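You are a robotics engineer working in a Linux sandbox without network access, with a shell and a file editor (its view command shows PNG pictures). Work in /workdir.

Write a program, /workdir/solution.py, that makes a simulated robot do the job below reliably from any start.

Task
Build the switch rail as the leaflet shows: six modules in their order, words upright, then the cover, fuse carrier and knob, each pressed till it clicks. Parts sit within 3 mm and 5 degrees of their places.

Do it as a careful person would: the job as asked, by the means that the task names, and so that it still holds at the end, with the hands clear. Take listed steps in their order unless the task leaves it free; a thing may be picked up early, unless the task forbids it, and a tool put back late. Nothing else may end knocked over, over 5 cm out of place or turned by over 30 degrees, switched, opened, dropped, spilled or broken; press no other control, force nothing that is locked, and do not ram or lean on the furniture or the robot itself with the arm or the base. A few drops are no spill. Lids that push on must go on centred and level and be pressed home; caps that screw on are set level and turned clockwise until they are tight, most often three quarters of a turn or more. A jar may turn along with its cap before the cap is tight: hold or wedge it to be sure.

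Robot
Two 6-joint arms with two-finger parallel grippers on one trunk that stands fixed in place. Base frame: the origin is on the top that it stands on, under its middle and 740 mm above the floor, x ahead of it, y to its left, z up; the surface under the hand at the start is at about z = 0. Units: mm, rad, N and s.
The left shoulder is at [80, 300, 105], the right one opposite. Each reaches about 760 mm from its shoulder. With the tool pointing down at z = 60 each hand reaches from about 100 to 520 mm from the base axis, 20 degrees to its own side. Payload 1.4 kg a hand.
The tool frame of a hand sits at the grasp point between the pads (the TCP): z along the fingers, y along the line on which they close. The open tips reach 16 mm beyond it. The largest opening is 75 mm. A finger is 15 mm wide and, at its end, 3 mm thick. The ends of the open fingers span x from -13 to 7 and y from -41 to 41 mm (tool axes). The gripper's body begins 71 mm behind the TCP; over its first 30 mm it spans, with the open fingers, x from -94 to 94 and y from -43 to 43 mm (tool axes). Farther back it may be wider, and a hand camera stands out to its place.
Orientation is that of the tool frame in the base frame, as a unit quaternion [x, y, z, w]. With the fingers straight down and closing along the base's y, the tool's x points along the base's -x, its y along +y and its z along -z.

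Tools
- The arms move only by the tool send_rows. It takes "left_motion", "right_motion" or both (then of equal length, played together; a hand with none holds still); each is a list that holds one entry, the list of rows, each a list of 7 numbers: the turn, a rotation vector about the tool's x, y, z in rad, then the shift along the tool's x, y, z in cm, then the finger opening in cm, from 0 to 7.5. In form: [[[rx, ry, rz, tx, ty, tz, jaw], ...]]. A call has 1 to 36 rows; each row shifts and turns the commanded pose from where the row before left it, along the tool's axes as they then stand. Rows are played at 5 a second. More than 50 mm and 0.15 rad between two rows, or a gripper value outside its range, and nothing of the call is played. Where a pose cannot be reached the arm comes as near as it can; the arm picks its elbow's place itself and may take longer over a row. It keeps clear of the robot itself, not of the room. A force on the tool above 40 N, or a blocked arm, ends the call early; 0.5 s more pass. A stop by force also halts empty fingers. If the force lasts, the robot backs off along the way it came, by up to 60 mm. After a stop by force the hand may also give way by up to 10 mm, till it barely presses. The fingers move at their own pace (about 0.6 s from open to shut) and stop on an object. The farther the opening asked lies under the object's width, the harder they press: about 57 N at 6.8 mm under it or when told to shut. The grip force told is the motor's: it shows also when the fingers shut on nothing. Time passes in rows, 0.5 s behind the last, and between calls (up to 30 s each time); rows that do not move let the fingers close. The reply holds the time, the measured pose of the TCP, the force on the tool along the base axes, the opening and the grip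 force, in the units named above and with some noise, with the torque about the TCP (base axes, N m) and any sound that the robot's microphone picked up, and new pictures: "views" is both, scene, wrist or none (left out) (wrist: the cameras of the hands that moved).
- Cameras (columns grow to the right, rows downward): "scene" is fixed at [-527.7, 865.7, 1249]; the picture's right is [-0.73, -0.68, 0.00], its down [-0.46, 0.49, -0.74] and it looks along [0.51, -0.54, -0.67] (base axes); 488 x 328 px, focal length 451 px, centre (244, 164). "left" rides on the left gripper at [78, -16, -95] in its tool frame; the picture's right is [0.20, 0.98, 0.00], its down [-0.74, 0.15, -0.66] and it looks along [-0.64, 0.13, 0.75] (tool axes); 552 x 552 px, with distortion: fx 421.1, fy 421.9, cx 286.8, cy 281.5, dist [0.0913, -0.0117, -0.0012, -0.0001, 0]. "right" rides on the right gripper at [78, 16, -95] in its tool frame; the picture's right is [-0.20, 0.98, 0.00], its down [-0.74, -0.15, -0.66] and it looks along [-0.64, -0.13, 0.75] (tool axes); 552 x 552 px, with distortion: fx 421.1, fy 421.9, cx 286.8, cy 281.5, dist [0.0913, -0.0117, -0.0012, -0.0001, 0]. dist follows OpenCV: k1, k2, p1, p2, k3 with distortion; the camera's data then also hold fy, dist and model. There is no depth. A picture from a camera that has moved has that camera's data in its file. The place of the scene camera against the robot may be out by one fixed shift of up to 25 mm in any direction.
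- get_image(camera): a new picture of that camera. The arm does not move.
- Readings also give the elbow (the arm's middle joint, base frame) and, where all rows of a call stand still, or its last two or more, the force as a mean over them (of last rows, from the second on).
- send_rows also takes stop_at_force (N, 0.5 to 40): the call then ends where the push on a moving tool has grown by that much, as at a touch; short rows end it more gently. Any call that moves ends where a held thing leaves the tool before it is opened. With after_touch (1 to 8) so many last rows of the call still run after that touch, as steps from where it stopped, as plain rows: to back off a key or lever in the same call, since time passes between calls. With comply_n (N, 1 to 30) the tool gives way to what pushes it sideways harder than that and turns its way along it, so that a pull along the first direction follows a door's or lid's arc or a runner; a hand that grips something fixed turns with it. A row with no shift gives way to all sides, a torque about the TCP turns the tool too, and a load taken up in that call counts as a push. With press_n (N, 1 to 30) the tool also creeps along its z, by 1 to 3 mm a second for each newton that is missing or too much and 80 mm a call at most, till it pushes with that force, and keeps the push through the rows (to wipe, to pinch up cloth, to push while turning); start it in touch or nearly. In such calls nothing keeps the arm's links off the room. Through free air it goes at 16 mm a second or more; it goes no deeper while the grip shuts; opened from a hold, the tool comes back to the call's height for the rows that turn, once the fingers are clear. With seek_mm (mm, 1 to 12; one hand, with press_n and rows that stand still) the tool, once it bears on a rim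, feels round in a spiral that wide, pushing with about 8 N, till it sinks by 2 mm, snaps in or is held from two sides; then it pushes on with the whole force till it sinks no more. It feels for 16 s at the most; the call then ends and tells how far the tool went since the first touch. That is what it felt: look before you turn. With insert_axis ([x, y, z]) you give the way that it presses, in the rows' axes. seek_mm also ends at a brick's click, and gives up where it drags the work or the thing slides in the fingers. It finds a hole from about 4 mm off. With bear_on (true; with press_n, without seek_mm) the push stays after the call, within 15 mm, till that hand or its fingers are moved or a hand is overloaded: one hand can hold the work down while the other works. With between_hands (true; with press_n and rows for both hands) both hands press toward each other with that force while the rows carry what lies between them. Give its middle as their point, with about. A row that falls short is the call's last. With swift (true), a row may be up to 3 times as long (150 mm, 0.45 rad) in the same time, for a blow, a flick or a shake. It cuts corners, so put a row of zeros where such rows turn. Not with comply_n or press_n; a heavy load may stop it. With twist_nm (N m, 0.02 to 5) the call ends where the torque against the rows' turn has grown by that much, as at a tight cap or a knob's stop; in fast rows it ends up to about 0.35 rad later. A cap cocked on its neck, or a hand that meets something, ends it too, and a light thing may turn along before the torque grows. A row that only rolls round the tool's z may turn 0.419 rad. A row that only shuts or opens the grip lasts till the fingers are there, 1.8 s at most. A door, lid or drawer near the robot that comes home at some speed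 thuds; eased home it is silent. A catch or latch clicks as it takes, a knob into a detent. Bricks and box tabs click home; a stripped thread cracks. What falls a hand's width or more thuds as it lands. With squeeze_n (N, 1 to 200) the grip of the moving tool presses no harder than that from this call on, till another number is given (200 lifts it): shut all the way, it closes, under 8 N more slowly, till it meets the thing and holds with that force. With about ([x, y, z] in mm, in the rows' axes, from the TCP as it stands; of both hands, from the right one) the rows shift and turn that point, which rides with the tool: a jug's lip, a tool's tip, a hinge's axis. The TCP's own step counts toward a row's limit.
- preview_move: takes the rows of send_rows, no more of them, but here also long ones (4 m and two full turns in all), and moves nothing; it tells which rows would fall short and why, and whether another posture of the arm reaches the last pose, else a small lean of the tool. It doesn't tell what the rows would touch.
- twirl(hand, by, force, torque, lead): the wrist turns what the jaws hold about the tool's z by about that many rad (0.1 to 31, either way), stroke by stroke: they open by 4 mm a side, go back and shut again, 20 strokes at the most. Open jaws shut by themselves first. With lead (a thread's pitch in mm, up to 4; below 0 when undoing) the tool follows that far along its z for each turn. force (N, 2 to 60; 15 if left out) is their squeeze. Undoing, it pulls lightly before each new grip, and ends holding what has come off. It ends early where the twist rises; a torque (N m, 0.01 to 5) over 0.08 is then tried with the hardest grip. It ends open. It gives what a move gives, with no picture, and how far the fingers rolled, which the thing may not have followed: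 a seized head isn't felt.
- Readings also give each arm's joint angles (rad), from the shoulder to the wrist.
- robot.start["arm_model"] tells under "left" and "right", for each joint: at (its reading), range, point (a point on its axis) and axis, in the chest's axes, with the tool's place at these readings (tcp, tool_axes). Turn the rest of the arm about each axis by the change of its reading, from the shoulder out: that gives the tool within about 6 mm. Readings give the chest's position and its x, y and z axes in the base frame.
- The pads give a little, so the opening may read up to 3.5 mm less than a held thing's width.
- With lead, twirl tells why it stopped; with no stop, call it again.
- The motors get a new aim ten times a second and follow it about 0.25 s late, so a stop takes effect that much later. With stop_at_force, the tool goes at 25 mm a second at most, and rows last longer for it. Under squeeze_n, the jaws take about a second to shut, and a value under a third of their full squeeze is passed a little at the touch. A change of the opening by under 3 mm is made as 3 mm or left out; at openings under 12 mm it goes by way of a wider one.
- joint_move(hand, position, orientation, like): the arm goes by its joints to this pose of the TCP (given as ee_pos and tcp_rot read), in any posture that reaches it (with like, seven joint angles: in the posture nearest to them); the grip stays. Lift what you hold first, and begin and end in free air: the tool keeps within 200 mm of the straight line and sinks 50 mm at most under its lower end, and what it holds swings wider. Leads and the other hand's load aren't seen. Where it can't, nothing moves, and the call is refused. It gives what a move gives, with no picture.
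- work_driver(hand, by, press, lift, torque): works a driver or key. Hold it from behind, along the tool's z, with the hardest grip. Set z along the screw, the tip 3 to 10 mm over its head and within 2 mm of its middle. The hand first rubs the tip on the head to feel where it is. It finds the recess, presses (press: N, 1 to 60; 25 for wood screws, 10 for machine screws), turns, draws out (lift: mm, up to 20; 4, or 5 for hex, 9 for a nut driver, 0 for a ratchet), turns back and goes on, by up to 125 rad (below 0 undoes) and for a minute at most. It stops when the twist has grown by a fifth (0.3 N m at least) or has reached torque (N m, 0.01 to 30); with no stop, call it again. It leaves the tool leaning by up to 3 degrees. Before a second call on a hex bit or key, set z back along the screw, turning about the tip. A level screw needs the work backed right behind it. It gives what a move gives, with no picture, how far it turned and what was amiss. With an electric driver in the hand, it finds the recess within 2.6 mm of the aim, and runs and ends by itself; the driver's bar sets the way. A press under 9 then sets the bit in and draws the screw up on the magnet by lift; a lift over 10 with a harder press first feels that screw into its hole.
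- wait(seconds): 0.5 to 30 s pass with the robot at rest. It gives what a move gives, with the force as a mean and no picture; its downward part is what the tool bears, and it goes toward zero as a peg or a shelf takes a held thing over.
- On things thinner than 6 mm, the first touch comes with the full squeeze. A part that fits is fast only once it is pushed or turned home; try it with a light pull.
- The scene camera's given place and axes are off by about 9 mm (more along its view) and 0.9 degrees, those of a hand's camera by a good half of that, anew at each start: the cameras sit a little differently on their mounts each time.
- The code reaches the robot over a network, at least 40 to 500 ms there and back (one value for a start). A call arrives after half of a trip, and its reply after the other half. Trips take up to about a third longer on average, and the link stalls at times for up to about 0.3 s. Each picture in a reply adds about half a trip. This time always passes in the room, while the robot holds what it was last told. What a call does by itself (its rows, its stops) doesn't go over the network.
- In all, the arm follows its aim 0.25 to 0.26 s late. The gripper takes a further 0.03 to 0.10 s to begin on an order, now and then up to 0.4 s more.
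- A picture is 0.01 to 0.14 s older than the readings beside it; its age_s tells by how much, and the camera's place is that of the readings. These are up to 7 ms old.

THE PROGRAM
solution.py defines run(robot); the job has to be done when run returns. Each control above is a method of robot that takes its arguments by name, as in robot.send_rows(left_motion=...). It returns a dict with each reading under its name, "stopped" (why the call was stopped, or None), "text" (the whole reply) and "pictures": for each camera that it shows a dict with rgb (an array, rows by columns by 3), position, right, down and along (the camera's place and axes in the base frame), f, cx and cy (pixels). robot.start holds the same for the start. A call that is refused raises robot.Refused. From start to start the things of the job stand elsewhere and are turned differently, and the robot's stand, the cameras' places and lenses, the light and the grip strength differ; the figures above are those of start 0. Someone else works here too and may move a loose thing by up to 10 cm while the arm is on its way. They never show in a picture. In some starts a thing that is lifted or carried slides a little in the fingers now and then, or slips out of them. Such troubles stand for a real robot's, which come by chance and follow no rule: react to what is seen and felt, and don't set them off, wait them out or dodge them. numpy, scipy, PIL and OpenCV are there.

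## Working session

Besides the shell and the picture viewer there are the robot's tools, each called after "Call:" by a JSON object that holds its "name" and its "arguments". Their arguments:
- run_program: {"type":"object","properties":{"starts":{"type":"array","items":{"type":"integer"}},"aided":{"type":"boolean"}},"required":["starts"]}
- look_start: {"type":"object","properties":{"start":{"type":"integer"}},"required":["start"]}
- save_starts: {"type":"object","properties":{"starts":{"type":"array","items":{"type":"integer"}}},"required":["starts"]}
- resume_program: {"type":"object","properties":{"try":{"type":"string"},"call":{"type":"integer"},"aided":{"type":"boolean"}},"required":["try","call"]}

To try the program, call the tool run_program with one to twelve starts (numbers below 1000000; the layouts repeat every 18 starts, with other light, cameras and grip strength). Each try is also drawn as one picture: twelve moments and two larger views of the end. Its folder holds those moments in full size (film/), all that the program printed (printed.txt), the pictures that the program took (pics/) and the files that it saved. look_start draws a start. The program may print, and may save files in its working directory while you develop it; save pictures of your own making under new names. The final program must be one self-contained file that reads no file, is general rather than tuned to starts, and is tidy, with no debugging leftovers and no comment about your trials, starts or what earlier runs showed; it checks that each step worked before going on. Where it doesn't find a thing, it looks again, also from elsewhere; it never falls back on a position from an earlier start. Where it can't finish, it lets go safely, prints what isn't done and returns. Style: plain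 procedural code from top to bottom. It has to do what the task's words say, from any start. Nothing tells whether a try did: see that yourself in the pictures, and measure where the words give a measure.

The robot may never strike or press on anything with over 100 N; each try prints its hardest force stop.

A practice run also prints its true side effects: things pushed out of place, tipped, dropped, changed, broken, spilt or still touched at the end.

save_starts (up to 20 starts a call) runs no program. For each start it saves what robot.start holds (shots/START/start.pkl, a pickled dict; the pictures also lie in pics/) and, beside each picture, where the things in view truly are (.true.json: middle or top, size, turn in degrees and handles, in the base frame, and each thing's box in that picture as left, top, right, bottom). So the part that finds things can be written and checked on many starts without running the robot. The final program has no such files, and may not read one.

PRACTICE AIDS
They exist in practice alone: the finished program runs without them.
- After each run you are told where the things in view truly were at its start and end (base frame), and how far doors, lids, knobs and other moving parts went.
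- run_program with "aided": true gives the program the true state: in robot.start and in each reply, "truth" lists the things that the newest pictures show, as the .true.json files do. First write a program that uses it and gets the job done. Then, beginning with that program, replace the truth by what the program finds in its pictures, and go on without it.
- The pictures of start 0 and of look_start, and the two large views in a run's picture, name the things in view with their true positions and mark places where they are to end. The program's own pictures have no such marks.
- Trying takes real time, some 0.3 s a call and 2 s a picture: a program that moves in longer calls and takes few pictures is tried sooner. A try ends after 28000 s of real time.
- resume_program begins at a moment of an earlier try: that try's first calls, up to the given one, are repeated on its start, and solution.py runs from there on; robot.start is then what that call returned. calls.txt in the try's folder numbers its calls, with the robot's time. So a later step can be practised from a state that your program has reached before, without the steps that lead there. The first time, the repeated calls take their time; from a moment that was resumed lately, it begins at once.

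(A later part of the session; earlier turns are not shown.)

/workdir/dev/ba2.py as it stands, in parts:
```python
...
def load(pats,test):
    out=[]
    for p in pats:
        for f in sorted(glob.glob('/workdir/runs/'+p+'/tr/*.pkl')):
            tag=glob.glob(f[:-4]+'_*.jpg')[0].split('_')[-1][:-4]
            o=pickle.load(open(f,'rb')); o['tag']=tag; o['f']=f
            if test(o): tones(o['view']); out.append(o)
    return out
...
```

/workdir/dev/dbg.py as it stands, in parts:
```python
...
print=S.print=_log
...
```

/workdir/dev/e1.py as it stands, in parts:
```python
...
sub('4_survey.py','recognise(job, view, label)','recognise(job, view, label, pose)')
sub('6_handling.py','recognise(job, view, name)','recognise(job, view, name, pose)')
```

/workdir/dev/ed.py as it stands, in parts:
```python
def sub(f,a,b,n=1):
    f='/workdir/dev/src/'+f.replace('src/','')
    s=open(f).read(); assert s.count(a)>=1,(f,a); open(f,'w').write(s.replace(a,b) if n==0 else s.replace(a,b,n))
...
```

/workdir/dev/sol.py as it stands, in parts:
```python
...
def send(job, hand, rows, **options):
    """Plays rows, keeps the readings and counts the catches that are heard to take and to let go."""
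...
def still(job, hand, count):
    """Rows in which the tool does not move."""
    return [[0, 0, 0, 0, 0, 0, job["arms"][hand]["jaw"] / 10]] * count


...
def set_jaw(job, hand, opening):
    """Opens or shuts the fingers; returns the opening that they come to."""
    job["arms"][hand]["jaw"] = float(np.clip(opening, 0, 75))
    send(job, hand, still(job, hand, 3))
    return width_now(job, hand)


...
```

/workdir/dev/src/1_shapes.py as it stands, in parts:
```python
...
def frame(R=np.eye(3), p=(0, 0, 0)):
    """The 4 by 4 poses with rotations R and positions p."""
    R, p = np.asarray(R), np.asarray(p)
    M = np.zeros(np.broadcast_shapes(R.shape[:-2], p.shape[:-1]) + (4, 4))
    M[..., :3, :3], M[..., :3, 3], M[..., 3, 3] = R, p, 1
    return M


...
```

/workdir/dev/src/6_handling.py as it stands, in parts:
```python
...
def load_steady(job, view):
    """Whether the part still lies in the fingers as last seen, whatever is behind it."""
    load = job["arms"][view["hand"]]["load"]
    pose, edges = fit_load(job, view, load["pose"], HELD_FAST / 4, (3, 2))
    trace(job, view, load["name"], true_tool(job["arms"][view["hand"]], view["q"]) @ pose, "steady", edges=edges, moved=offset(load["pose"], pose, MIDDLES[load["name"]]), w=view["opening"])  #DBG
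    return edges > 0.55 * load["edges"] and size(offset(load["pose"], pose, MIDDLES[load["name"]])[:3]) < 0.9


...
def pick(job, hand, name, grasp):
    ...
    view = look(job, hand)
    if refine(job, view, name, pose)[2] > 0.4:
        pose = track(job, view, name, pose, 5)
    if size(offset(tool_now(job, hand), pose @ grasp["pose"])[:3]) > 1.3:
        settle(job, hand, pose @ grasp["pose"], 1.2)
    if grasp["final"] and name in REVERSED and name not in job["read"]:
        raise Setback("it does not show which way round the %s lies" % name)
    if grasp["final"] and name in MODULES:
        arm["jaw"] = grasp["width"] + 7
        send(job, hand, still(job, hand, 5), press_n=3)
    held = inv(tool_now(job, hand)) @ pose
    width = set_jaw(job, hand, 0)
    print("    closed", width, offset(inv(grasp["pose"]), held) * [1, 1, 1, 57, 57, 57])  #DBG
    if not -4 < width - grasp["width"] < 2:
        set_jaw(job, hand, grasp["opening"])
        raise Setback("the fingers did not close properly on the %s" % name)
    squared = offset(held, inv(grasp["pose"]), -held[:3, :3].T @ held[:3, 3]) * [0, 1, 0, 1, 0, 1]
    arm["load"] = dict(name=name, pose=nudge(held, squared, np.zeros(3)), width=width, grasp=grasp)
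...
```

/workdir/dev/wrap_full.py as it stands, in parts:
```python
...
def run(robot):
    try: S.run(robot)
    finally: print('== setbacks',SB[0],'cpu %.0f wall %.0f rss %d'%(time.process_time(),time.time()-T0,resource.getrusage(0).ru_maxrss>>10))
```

```bash
cd /workdir; cat > dev/t82.py <<'E'
import glob,re,numpy as np
zs=[];zt=[]
for f in sorted(glob.glob('runs/0[45]*/log.txt')):
    L=open(f).read().split('\n')
    fin=False
    for i,l in enumerate(L):
        if l.startswith('PLAN'): fin=('module' in l or 'dimmer' in l or 'fuse mod' in l) and ' 32 ' in l; op=l
        if fin and l.startswith('    closed'):
            v=[float(x) for x in re.findall(r'-?\d+\.?\d*(?:e-?\d+)?',l)]
            zs.append(v+[46 if ' 32 46' in op else 39])
zs=np.array(zs); print(zs.shape)
for op in (39,46):
    z=zs[zs[:,-1]==op]
    if len(z): print(op,len(z),np.percentile(z[:,3],[0,1,5,25,50,75,95,99,100]).round(1), np.percentile(z[:,2],[0,1,5,50,95,99,100]).round(1))
E
python3 dev/t82.py; grep -h "passed its limit" runs/0[45]*/log.txt | cut -c1-130; grep -h "Trying again" runs/05[0356]*/log.txt runs/05[0356]*/printed.txt 2>/dev/null | sed 's/the \(red\|blue\|green\|yellow\|white\|grey\) [a-z ]*module/MOD/; s/(stopped in row [0-9]* /(/' | cut -c1-110 | sort | uniq -c | sort -rn | head -40
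```

```text
(327, 8)
46 327 [-3.5 -3.3 -3.  -2.7 -2.4 -2.  -1.5 -1.2 -0.6] [-1.9 -1.5 -1.   0.1  1.1  1.4  1.9]
    t1398 None stopped in row 4 (left hand): the force on the tool passed its limit at 56 N (the readings are from after the  [-0.
    t1401 None stopped in row 2 (left hand): the force on the tool passed its limit at 42 N (the readings are from after the  [-0.
    t897 None stopped in row 7 (left hand): the force on the tool passed its limit at 43 N (the readings are from after the  [-0.1
    t1254 None stopped in row 8 (right hand): the force on the tool passed its limit at 43 N (the readings are from after the [0.4
    t1324 None stopped in row 9 (right hand): the force on the tool passed its limit at 42 N (the readings are from after the [0.1
    t1414 None stopped in row 9 (right hand): the force on the tool passed its limit at 41 N (the readings are from after the [-0.
    t1484 None stopped in row 9 (right hand): the force on the tool passed its limit at 44 N (the readings are from after the [0.5
    t1548 None stopped in row 8 (right hand): the force on the tool passed its limit at 42 N (the readings are from after the [-0.
    t1611 None stopped in row 9 (right hand): the force on the tool passed its limit at 43 N (the readings are from after the [-0.
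    t1711 None stopped in row 10 (right hand): the force on the tool passed its limit at 42 N (the readings are from after th [-1.
    t1824 None stopped in row 8 (right hand): the force on the tool passed its limit at 41 N (the readings are from after the [-1.
    t1881 None stopped in row 8 (right hand): the force on the tool passed its limit at 41 N (the readings are from after the [-0.
    t2015 None stopped in row 9 (right hand): the force on the tool passed its limit at 42 N (the readings are from after the [-0.
    t2072 None stopped in row 8 (right hand): the force on the tool passed its limit at 41 N (the readings are from after the [-0.
    t2154 None stopped in row 8 (right hand): the force on the tool passed its limit at 41 N (the readings are from after the [0.0
    t2229 None stopped in row 9 (right hand): the force on the tool passed its limit at 43 N (the readings are from after the [0.2
    t2328 None stopped in row 9 (right hand): the force on the tool passed its limit at 42 N (the readings are from after the [0.1
    t2398 None stopped in row 9 (right hand): the force on the tool passed its limit at 43 N (the readings are from after the [0.3
    t2457 None stopped in row 9 (right hand): the force on the tool passed its limit at 42 N (the readings are from after the [0.5
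    t2527 None stopped in row 9 (right hand): the force on the tool passed its limit at 41 N (the readings are from after the [0.0
    t2594 None stopped in row 8 (right hand): the force on the tool passed its limit at 40 N (the readings are from after the [0.3
    t2668 None stopped in row 9 (right hand): the force on the tool passed its limit at 41 N (the readings are from after the [-0.
    t2728 None stopped in row 9 (right hand): the force on the tool passed its limit at 44 N (the readings are from after the [0.9
    t1237 None stopped in row 8 (right hand): the force on the tool passed its limit at 42 N (the readings are from after the [-0.
    t1371 None stopped in row 9 (right hand): the force on the tool passed its limit at 42 N (the readings are from after the [-0.
    t2237 None stopped in row 9 (left hand): the force on the tool passed its limit at 42 N (the readings are from after the  [-0.
    t590 None stopped in row 1 (left hand): the force on the tool passed its limit at 53 N (the readings are from after the  [-1.1
      9 Trying again: the left hand did not get there ((left hand): the held thing left the tool; the commanded pose i
      9 Trying again: MOD is not where it was.
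      8 Trying again: the right hand did not get there ((right hand): the held thing left the tool; the commanded pose
      4 Trying again: the right hand met something.
      4 Trying again: the left hand does not get there.
      4 Trying again: MOD lies the other way round.
      1 Trying again: the right hand does not get there.
      1 Trying again: the left hand did not get there (it fell short).
      1 Trying again: the knob is not where it was.
      1 Trying again: the cover is not where it was.
      1 Trying again: the cover did not come along.
      1 Trying again: MOD does not go into its seat.
```

```bash
cd /workdir/dev; cp -r src src_bak_ctx10; python3 - <<'E'
from ed import *
sub('6_handling.py','edges > 0.55 * load["edges"]','edges > 0.42 * load["edges"]')
sub('6_handling.py','''        arm["jaw"] = grasp["width"] + 7
        send(job, hand, still(job, hand, 5), press_n=3)''','''        set_jaw(job, hand, grasp["width"] + 7)
        send(job, hand, still(job, hand, 5), press_n=3)''')
E
diff -r src src_bak_ctx10; cat ed.py; ls ../runs/056_start144/tr | grep -E "^12[0-4]"; cat zoom.py
```

```text
diff -r src/6_handling.py src_bak_ctx10/6_handling.py
83c83
<     return edges > 0.42 * load["edges"] and size(offset(load["pose"], pose, MIDDLES[load["name"]])[:3]) < 0.9
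---
>     return edges > 0.55 * load["edges"] and size(offset(load["pose"], pose, MIDDLES[load["name"]])[:3]) < 0.9
130c130
<         set_jaw(job, hand, grasp["width"] + 7)
---
>         arm["jaw"] = grasp["width"] + 7
def sub(f,a,b,n=1):
    f='/workdir/dev/src/'+f.replace('src/','')
    s=open(f).read(); assert s.count(a)>=1,(f,a); open(f,'w').write(s.replace(a,b) if n==0 else s.replace(a,b,n))
def between(f,a,b,new):
    f='/workdir/dev/src/'+f.replace('src/','')
    s=open(f).read(); i=s.index(a); j=len(s) if b is None else s.index(b,i); open(f,'w').write(s[:i]+new+s[j:])
120.pkl
120_right_track.jpg
121.pkl
121_right_track.jpg
122.pkl
122_left_track.jpg
123.pkl
123_left_track.jpg
124.pkl
124_left_track.jpg
from dbg import *
import sys,glob
# zoom.py cols scale half pkl.. : zoomed overlay (flipped) around the traced part; append :r for raw
cols,sc,half=int(sys.argv[1]),int(sys.argv[2]),int(sys.argv[3]); ims=[]
for f in sys.argv[4:]:
    raw=f.endswith(':r'); o=pickle.load(open(f.split(':')[0],'rb')); v=o['view']; v['up']=o['camera'][2,:3]
    pcs=S.rail_pieces(dict(seated=o['seated'])) if o['name']=='rail' else S.SHAPES[o['name']]
    im=cv2.resize(v['rgb'],None,fx=sc,fy=sc,interpolation=cv2.INTER_CUBIC)
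    im=(255*(im/255.)**.7).astype(np.uint8)
    if not raw:
        P,D=S.edge_samples(pcs,.8); idx,px,*_=S.visible_edges(v,pcs,S.inv(o['camera'])@o['pose'],P,D,v['free'],0)
        for u in px: cv2.circle(im,tuple(np.round((u+.5)*sc-.5).astype(int)),1,(255,0,255),-1)
    c=S.project(v['K'],S.apply(S.inv(o['camera'])@o['pose'],S.middle_of(pcs))) if o['name'] not in('rail',S.COVER) else np.array([287,270])
    c=np.clip(c.astype(int),half,552-half)
    im=im[(c[1]-half)*sc:(c[1]+half)*sc,(c[0]-half)*sc:(c[0]+half)*sc][::-1,::-1,::-1].copy()
    cv2.putText(im,f.split('/')[-1],(4,14),0,0.5,(0,255,255),1); ims.append(im)
while len(ims)%cols: ims.append(ims[0]*0)
cv2.imwrite('/workdir/dev/v/a.png',np.vstack([np.hstack(ims[i:i+cols]) for i in range(0,len(ims),cols)]))
```

```bash
cd /workdir/dev; python3 zoom.py 2 1 275 ../runs/056_start144/tr/121.pkl ../runs/056_start144/tr/122.pkl && echo ok; ./build.sh; cat build.sh; cat wrap_full.py
```

```text
ok
#!/bin/bash
# build.sh -> dev/sol.py (with debug lines) and dev/final.py (without)
cd /workdir/dev
for f in src/[0-9]*.py; do cat $f; echo; echo; done | python3 -c "
import sys,re
s=re.sub(r'\n{4,}','\n\n\n',sys.stdin.read()).rstrip()+'\n'
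open('sol.py','w').write(s)
open('final.py','w').write(''.join(l for l in s.splitlines(True) if not l.rstrip().endswith('#DBG')))
"
python3 -c "import ast;ast.parse(open('/workdir/dev/sol.py').read());ast.parse(open('/workdir/dev/final.py').read())"
import sys,os,resource; sys.path.insert(0,'/workdir/dev')
from dbg import *
def run(robot):
    try: S.run(robot)
    finally: print('== setbacks',SB[0],'cpu %.0f wall %.0f rss %d'%(time.process_time(),time.time()-T0,resource.getrusage(0).ru_maxrss>>10))
```

View /workdir/dev/v/a.png

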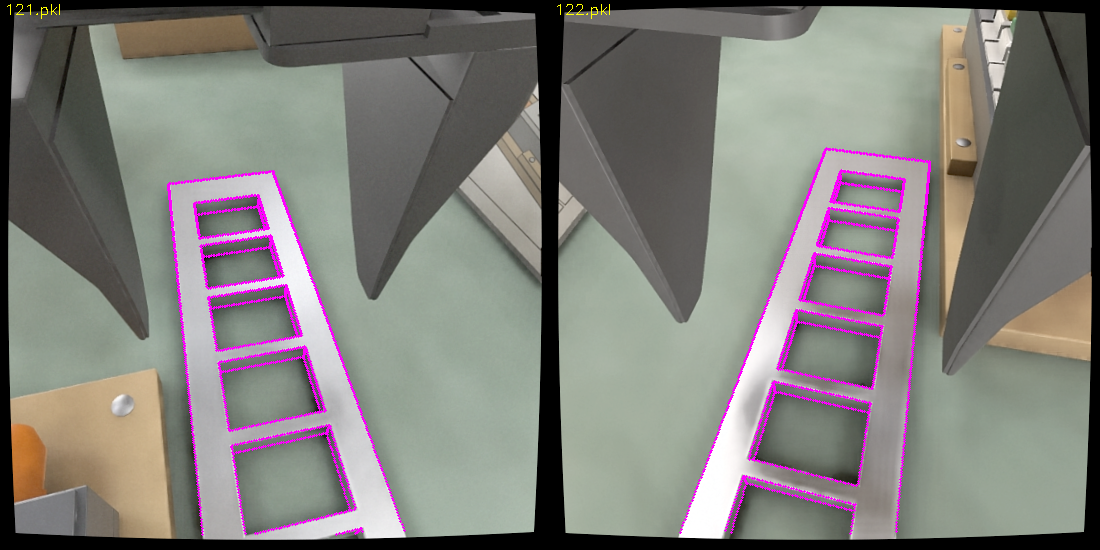

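```bash
cd /workdir/dev; awk 'length>120' final.py | wc -l; grep -c DBG final.py; python3 - <<'E'
import ast,re,collections
s=open('final.py').read(); t=ast.parse(s)
names=collections.Counter(n.id for n in ast.walk(t) if isinstance(n,ast.Name) and isinstance(n.ctx,ast.Load))
for n in t.body:
    if isinstance(n,(ast.FunctionDef,ast.ClassDef)) and names[n.name]==0: print('unused',n.name)
    if isinstance(n,ast.Assign):
        for x in ast.walk(n.targets[0]):
            if isinstance(x,ast.Name) and names[x.id]==0: print('unused',x.id)
    if isinstance(n,(ast.Import,ast.ImportFrom)):
        for a in n.names:
            if names[(a.asname or a.name).split('.')[0]]==0: print('unused import',a.name)
for f in ast.walk(t):
    if isinstance(f,ast.FunctionDef):
        st={n.id for n in ast.walk(f) if isinstance(n,ast.Name) and isinstance(n.ctx,ast.Store)}|{a.arg for a in f.args.args}
        ld={n.id for n in ast.walk(f) if isinstance(n,ast.Name) and isinstance(n.ctx,ast.Load)}
        if st-ld-{'_'}: print(f.name,st-ld-{'_'})
import builtins
defined={n.id for n in ast.walk(t) if isinstance(n,ast.Name) and isinstance(n.ctx,ast.Store)}|{n.name for n in ast.walk(t) if isinstance(n,(ast.FunctionDef,ast.ClassDef))}|{n.arg for n in ast.walk(t) if isinstance(n,ast.arg)}|{(a.asname or a.name) for n in ast.walk(t) if isinstance(n,(ast.Import,ast.ImportFrom)) for a in n.names}|{n.name for n in ast.walk(t) if isinstance(n,ast.ExceptHandler)}
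print('undefined',set(names)-defined-set(dir(builtins)))
E
grep -n "print(\|open(" final.py; wc final.py; cp final.py ../solution.py; md5sum ../solution.py
```

```text
0
0
unused run
undefined set()
2075:            print("Trying again: %s." % why)
2106:        print("Giving up: %s." % why)
2109:    print("Not fitted: %s." % ", ".join(left) if left else "All nine parts are fitted.")
  2109  13842 103913 final.py
4e86f2fb1ff660a803510e1b263ace95  ../solution.py
```

Call:
{"name": "run_program", "arguments": {"starts": [146,147]}}

```text
start 146: the program ran to its end; ended at 1124 s after 532 calls; force stops 0; side effects: none; picture: runs/057_start146/film.png
truly, at the start (base frame, mm): white fuse module middle [230.0, -385.0, 17.0], turned 93.0 degrees; red oven module middle [149.0, -65.0, 14.0], turned 157.0 degrees; blue fridge module middle [214.0, 60.0, 14.0], turned -71.0 degrees; green washer module middle [484.0, -57.0, 14.0], turned 26.0 degrees; yellow hood module middle [392.0, 68.0, 14.0], turned -2.0 degrees; grey dimmer module middle [93.0, 85.0, 14.0], turned -77.0 degrees; switch rail cover middle [464.0, -212.0, 4.0], turned -88.0 degrees; dimmer knob middle [392.0, 209.0, 9.0], turned -66.0 degrees; rail housing carton middle [515.0, 460.0, 30.0], turned -92.0 degrees; rail module carton middle [515.0, -540.0, 30.0], turned -88.0 degrees; switch rail leaflet middle [624.0, -40.0, 133.0], turned -90.0 degrees
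truly, at the end (base frame, mm): red oven module middle [300.0, 6.0, 40.0], turned -90.0 degrees; blue fridge module middle [300.0, -24.0, 40.0], turned -90.0 degrees; switch rail cover middle [300.0, -40.0, 48.0], turned 90.0 degrees; dimmer knob middle [300.0, -117.0, 62.0], turned -36.0 degrees; rail housing carton middle [515.0, 460.0, 30.0], turned -92.0 degrees; rail module carton middle [515.0, -540.0, 30.0], turned -88.0 degrees
All nine parts are fitted.

start 147: the program ran to its end; ended at 1227 s after 582 calls; force stops 0; side effects: none; picture: runs/057_start147/film.png
truly, at the start (base frame, mm): white fuse module middle [381.0, -259.0, 17.0], turned 132.0 degrees; red oven module middle [354.0, -131.0, 14.0], turned 130.0 degrees; blue fridge module middle [405.0, 213.0, 14.0], turned -147.0 degrees; green washer module middle [190.0, 131.0, 14.0], turned -170.0 degrees; yellow hood module middle [248.0, 247.0, 14.0], turned -103.0 degrees; grey dimmer module middle [279.0, 419.0, 14.0], turned 75.0 degrees; switch rail cover middle [438.0, 51.0, 4.0], turned 97.0 degrees; black fuse carrier middle [205.0, 56.0, 10.0], turned 42.0 degrees; dimmer knob middle [200.0, 362.0, 9.0], turned -27.0 degrees; rail module carton middle [515.0, -440.0, 30.0], turned -88.0 degrees; rail housing carton middle [515.0, 560.0, 30.0], turned -92.0 degrees; switch rail leaflet middle [624.0, 60.0, 133.0], turned -90.0 degrees
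truly, at the end (base frame, mm): white fuse module middle [300.0, 138.0, 37.0], turned 90.0 degrees; red oven module middle [300.0, 107.0, 40.0], turned -90.0 degrees; blue fridge module middle [300.0, 76.0, 40.0], turned -90.0 degrees; green washer module middle [300.0, 45.0, 40.0], turned -90.0 degrees; yellow hood module middle [300.0, 14.0, 40.0], turned -90.0 degrees; grey dimmer module middle [300.0, -18.0, 43.0], turned 90.0 degrees; switch rail cover middle [300.0, 60.0, 48.0], turned 90.0 degrees; black fuse carrier middle [300.0, 138.0, 55.0], turned 90.0 degrees; dimmer knob middle [300.0, -18.0, 62.0], turned 70.0 degrees; rail module carton middle [515.0, -440.0, 30.0], turned -88.0 degrees; rail housing carton middle [515.0, 560.0, 30.0], turned -92.0 degrees
Trying again: the red oven module is not where it was.
Trying again: the right hand did not get there (stopped in row 28 (right hand): the held thing left the tool; the commanded pose is now the measured one).
Trying again: the left hand did not get there (stopped in row 18 (left hand): the held thing left the tool; the commanded pose is now the measured one).
Trying again: the left hand did not get there (stopped in row 12 (left hand): the held thing left the tool; the commanded pose is now the measured one).
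Trying again: the green washer module lies the other way round.
All nine parts are fitted.
```

```bash
cd /workdir; md5sum solution.py dev/final.py; ls runs/057_start146 runs/057_start146/film; ls runs/057_start146/pics | tail -12; tail -5 runs/057_start146/calls.txt | cut -c1-200
```

```text
4e86f2fb1ff660a803510e1b263ace95  solution.py
4e86f2fb1ff660a803510e1b263ace95  dev/final.py
runs/057_start146:
calls.txt
film
film.png
pics
printed.txt
solution.py

runs/057_start146/film:
00_0s.png
01_26s.png
02_58s.png
03_142s.png
04_185s.png
05_267s.png
06_344s.png
07_432s.png
08_536s.png
09_737s.png
10_923s.png
11_1124s.png
556_right.json
556_right.png
558_right.json
558_right.png
564_right.json
564_right.png
566_right.json
566_right.png
568_right.json
568_right.png
578_right.json
578_right.png
528 1114.3 s send_rows
529 1116.1 s send_rows
530 1117.5 s send_rows
531 1117.7 s get_image
532 1123.7 s send_rows
```

View /workdir/runs/057_start146/film.png

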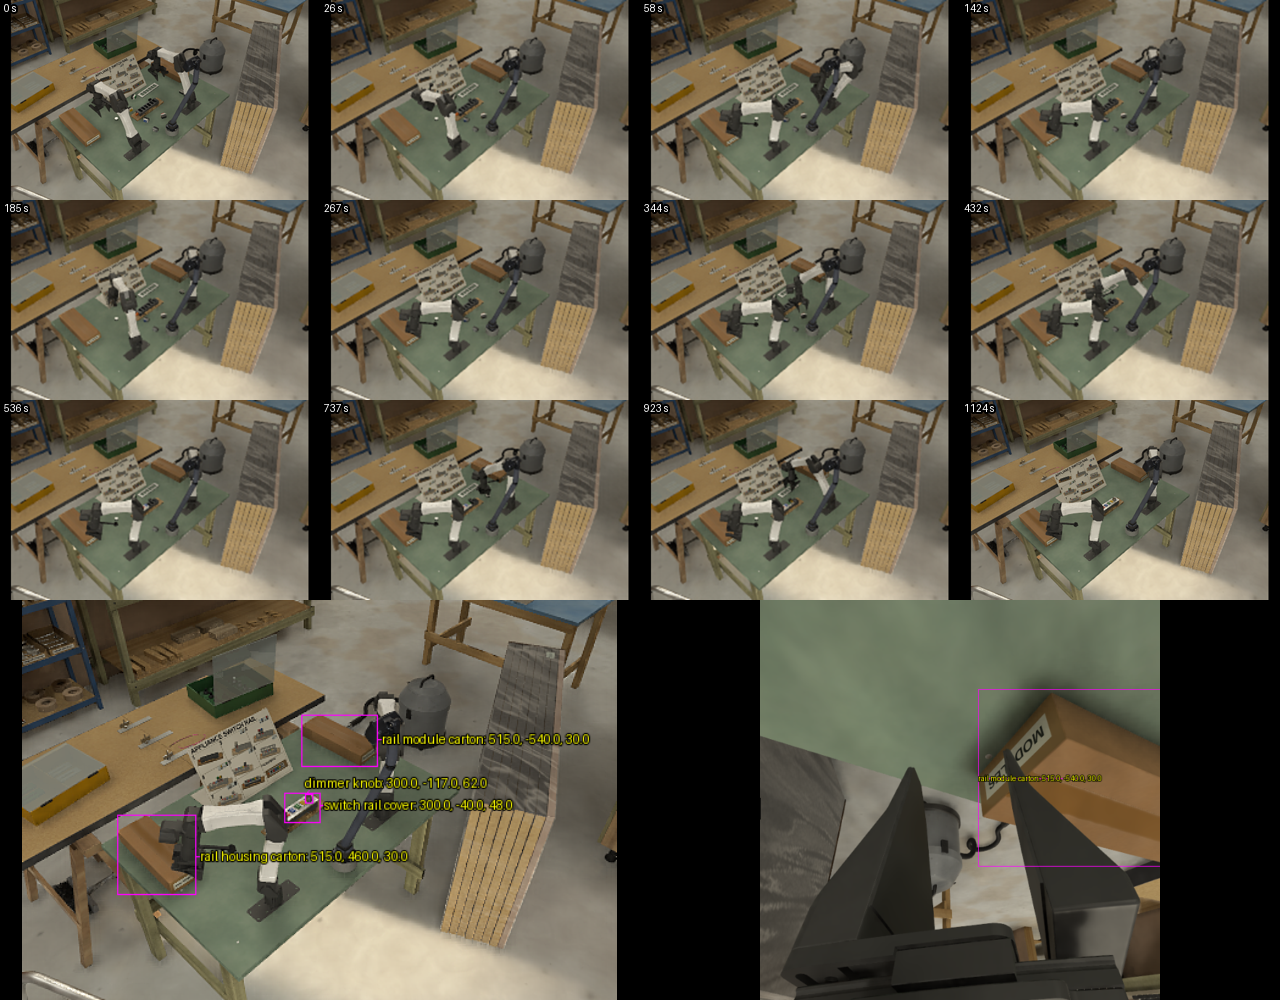

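```bash
cd /workdir; cat dev/mont.py; ls runs/057_start146/pics/*.png | tail -16; cat > dev/endpics.py <<'E'
# endpics.py out run.. : per run, the last hand pictures whose camera is over the rail's two ends
import sys,glob,json,cv2,numpy as np
ims=[]
for r in sys.argv[2:]:
    fs=sorted(glob.glob('/workdir/runs/%s/pics/*.png'%r),key=lambda f:int(f.split('/')[-1].split('_')[0]))
    fs=[f for f in fs if 'scene' not in f]
    pick=[fs[-1],fs[-4]] + [f for f in fs[-7:-6]] + [f for f in fs[-10:-9]]
    for f in pick:
        im=cv2.imread(f)[::-1,::-1]; im=(255*(im/255.)**.75).astype(np.uint8); im=cv2.resize(im,(400,400),interpolation=cv2.INTER_AREA)
        cv2.putText(im,r[4:]+' '+f.split('/')[-1],(4,14),0,0.5,(0,255,255),1); ims.append(im)
cv2.imwrite(sys.argv[1],np.vstack([np.hstack(ims[i:i+4]) for i in range(0,len(ims),4)]))
E
python3 dev/endpics.py dev/v/a.png 057_start146 057_start147 && echo ok
```

```text
import sys,cv2,numpy as np,glob,os
# usage: mont.py out cols scale files...
out,cols,sc=sys.argv[1],int(sys.argv[2]),float(sys.argv[3])
ims=[]
for f in sys.argv[4:]:
    im=cv2.imread(f)
    if 'left' in f or 'right' in f: im=im[::-1,::-1].copy()
    im=cv2.resize(im,None,fx=sc,fy=sc,interpolation=cv2.INTER_CUBIC if sc>1 else cv2.INTER_AREA)
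    cv2.putText(im,os.path.basename(f)[:-4],(4,16),0,0.55,(0,255,255),1)
    ims.append(im)
H=max(i.shape[0] for i in ims);W=max(i.shape[1] for i in ims)
ims=[cv2.copyMakeBorder(i,0,H-i.shape[0],0,W-i.shape[1],0) for i in ims]
while len(ims)%cols: ims.append(ims[0]*0)
cv2.imwrite(out,np.vstack([np.hstack(ims[i:i+cols]) for i in range(0,len(ims),cols)]))
runs/057_start146/pics/519_left.png
runs/057_start146/pics/521_left.png
runs/057_start146/pics/523_left.png
runs/057_start146/pics/534_left.png
runs/057_start146/pics/536_left.png
runs/057_start146/pics/538_left.png
runs/057_start146/pics/540_left.png
runs/057_start146/pics/544_left.png
runs/057_start146/pics/550_left.png
runs/057_start146/pics/554_right.png
runs/057_start146/pics/556_right.png
runs/057_start146/pics/558_right.png
runs/057_start146/pics/564_right.png
runs/057_start146/pics/566_right.png
runs/057_start146/pics/568_right.png
runs/057_start146/pics/578_right.png
ok
```

View /workdir/dev/v/a.png

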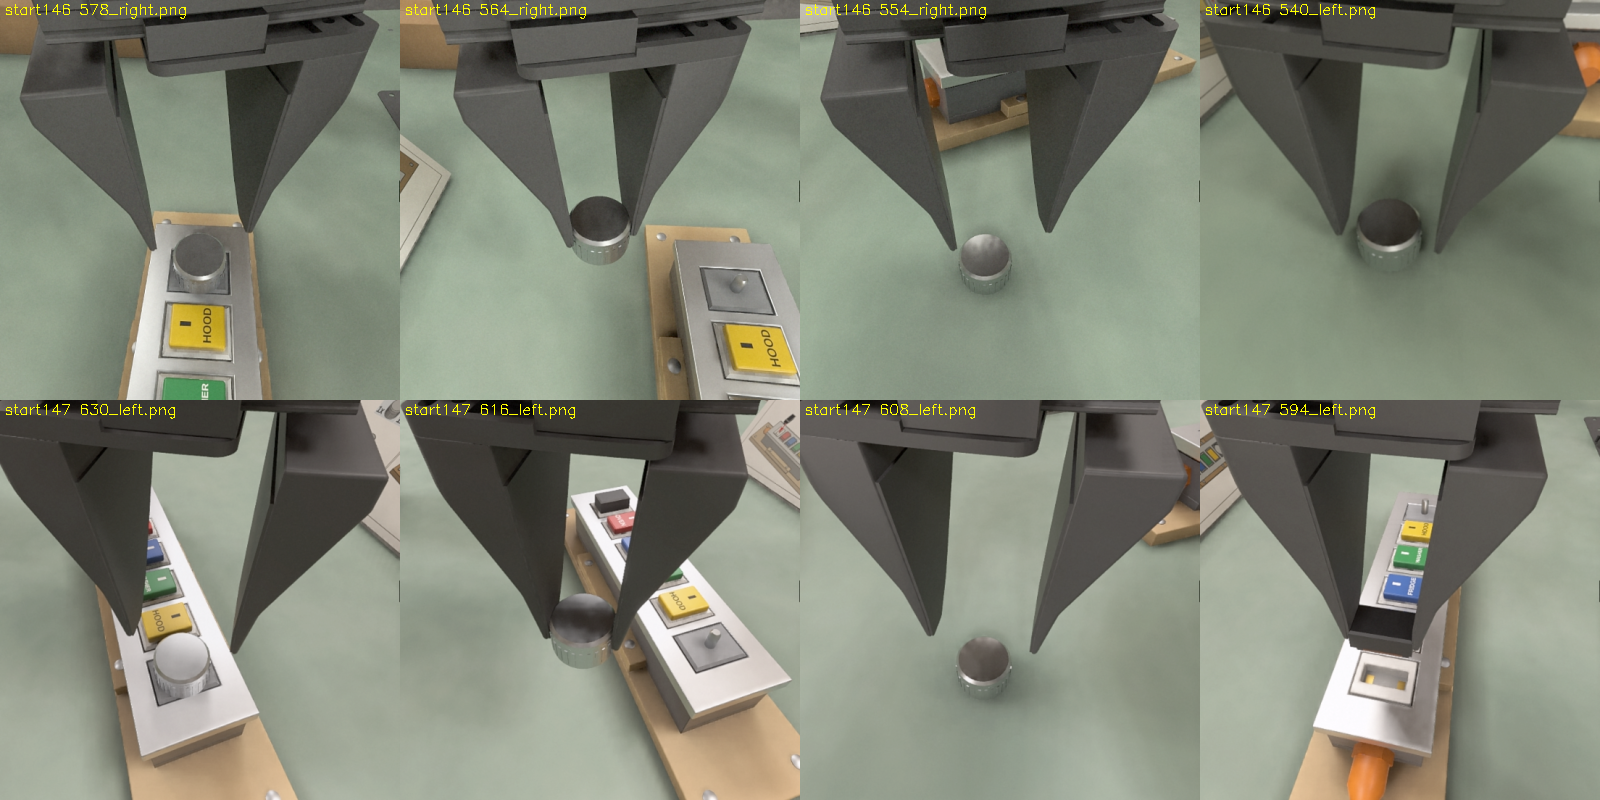

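```bash
cd /workdir; cat runs/057_start146/pics/578_right.json | head -c 600; echo; cat > dev/endpics.py <<'E'
# endpics.py out run.. : per run, the last hand pictures over the carrier and over the knob
import sys,glob,json,cv2,numpy as np
ims=[]
for r in sys.argv[2:]:
    fs=sorted(glob.glob('/workdir/runs/%s/pics/*.png'%r),key=lambda f:int(f.split('/')[-1].split('_')[0]))
    fs=[f for f in fs if 'scene' not in f]
    def tcp(f):
        j=json.load(open(f[:-3]+'json')); j=j.get('camera',j) if isinstance(j.get('camera'),dict) else j
        return np.array(j['position'])+124*np.array(j['along'])
    end=tcp(fs[-1])[:2]+[0,155]
    near=[f for f in fs if np.linalg.norm(tcp(f)[:2]-end)<30]
    for f in near[-1:]+fs[-1:]:
        im=cv2.imread(f)[::-1,::-1][112:,56:496]; im=(255*(im/255.)**.75).astype(np.uint8); im=cv2.resize(im,(400,400),interpolation=cv2.INTER_AREA)
        cv2.putText(im,r[4:]+' '+f.split('/')[-1],(4,14),0,0.5,(0,255,255),1); ims.append(im)
while len(ims)%4: ims.append(ims[0]*0)
cv2.imwrite(sys.argv[1],np.vstack([np.hstack(ims[i:i+4]) for i in range(0,len(ims),4)]))
E
python3 dev/endpics.py dev/v/a.png 057_start146 057_start147 && echo ok
```

```text
{"position": [296.9, -39.6, 205.7], "right": [0.9967, 0.0751, -0.0285], "down": [0.0762, -0.7693, 0.6344], "along": [0.0257, -0.6345, -0.7725], "f": 421.1, "cx": 286.8, "cy": 281.5, "fy": 421.9, "dist": [0.0913, -0.0117, -0.0012, -0.0001, 0], "model": "radial", "age_s": 0.02}
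ok
```

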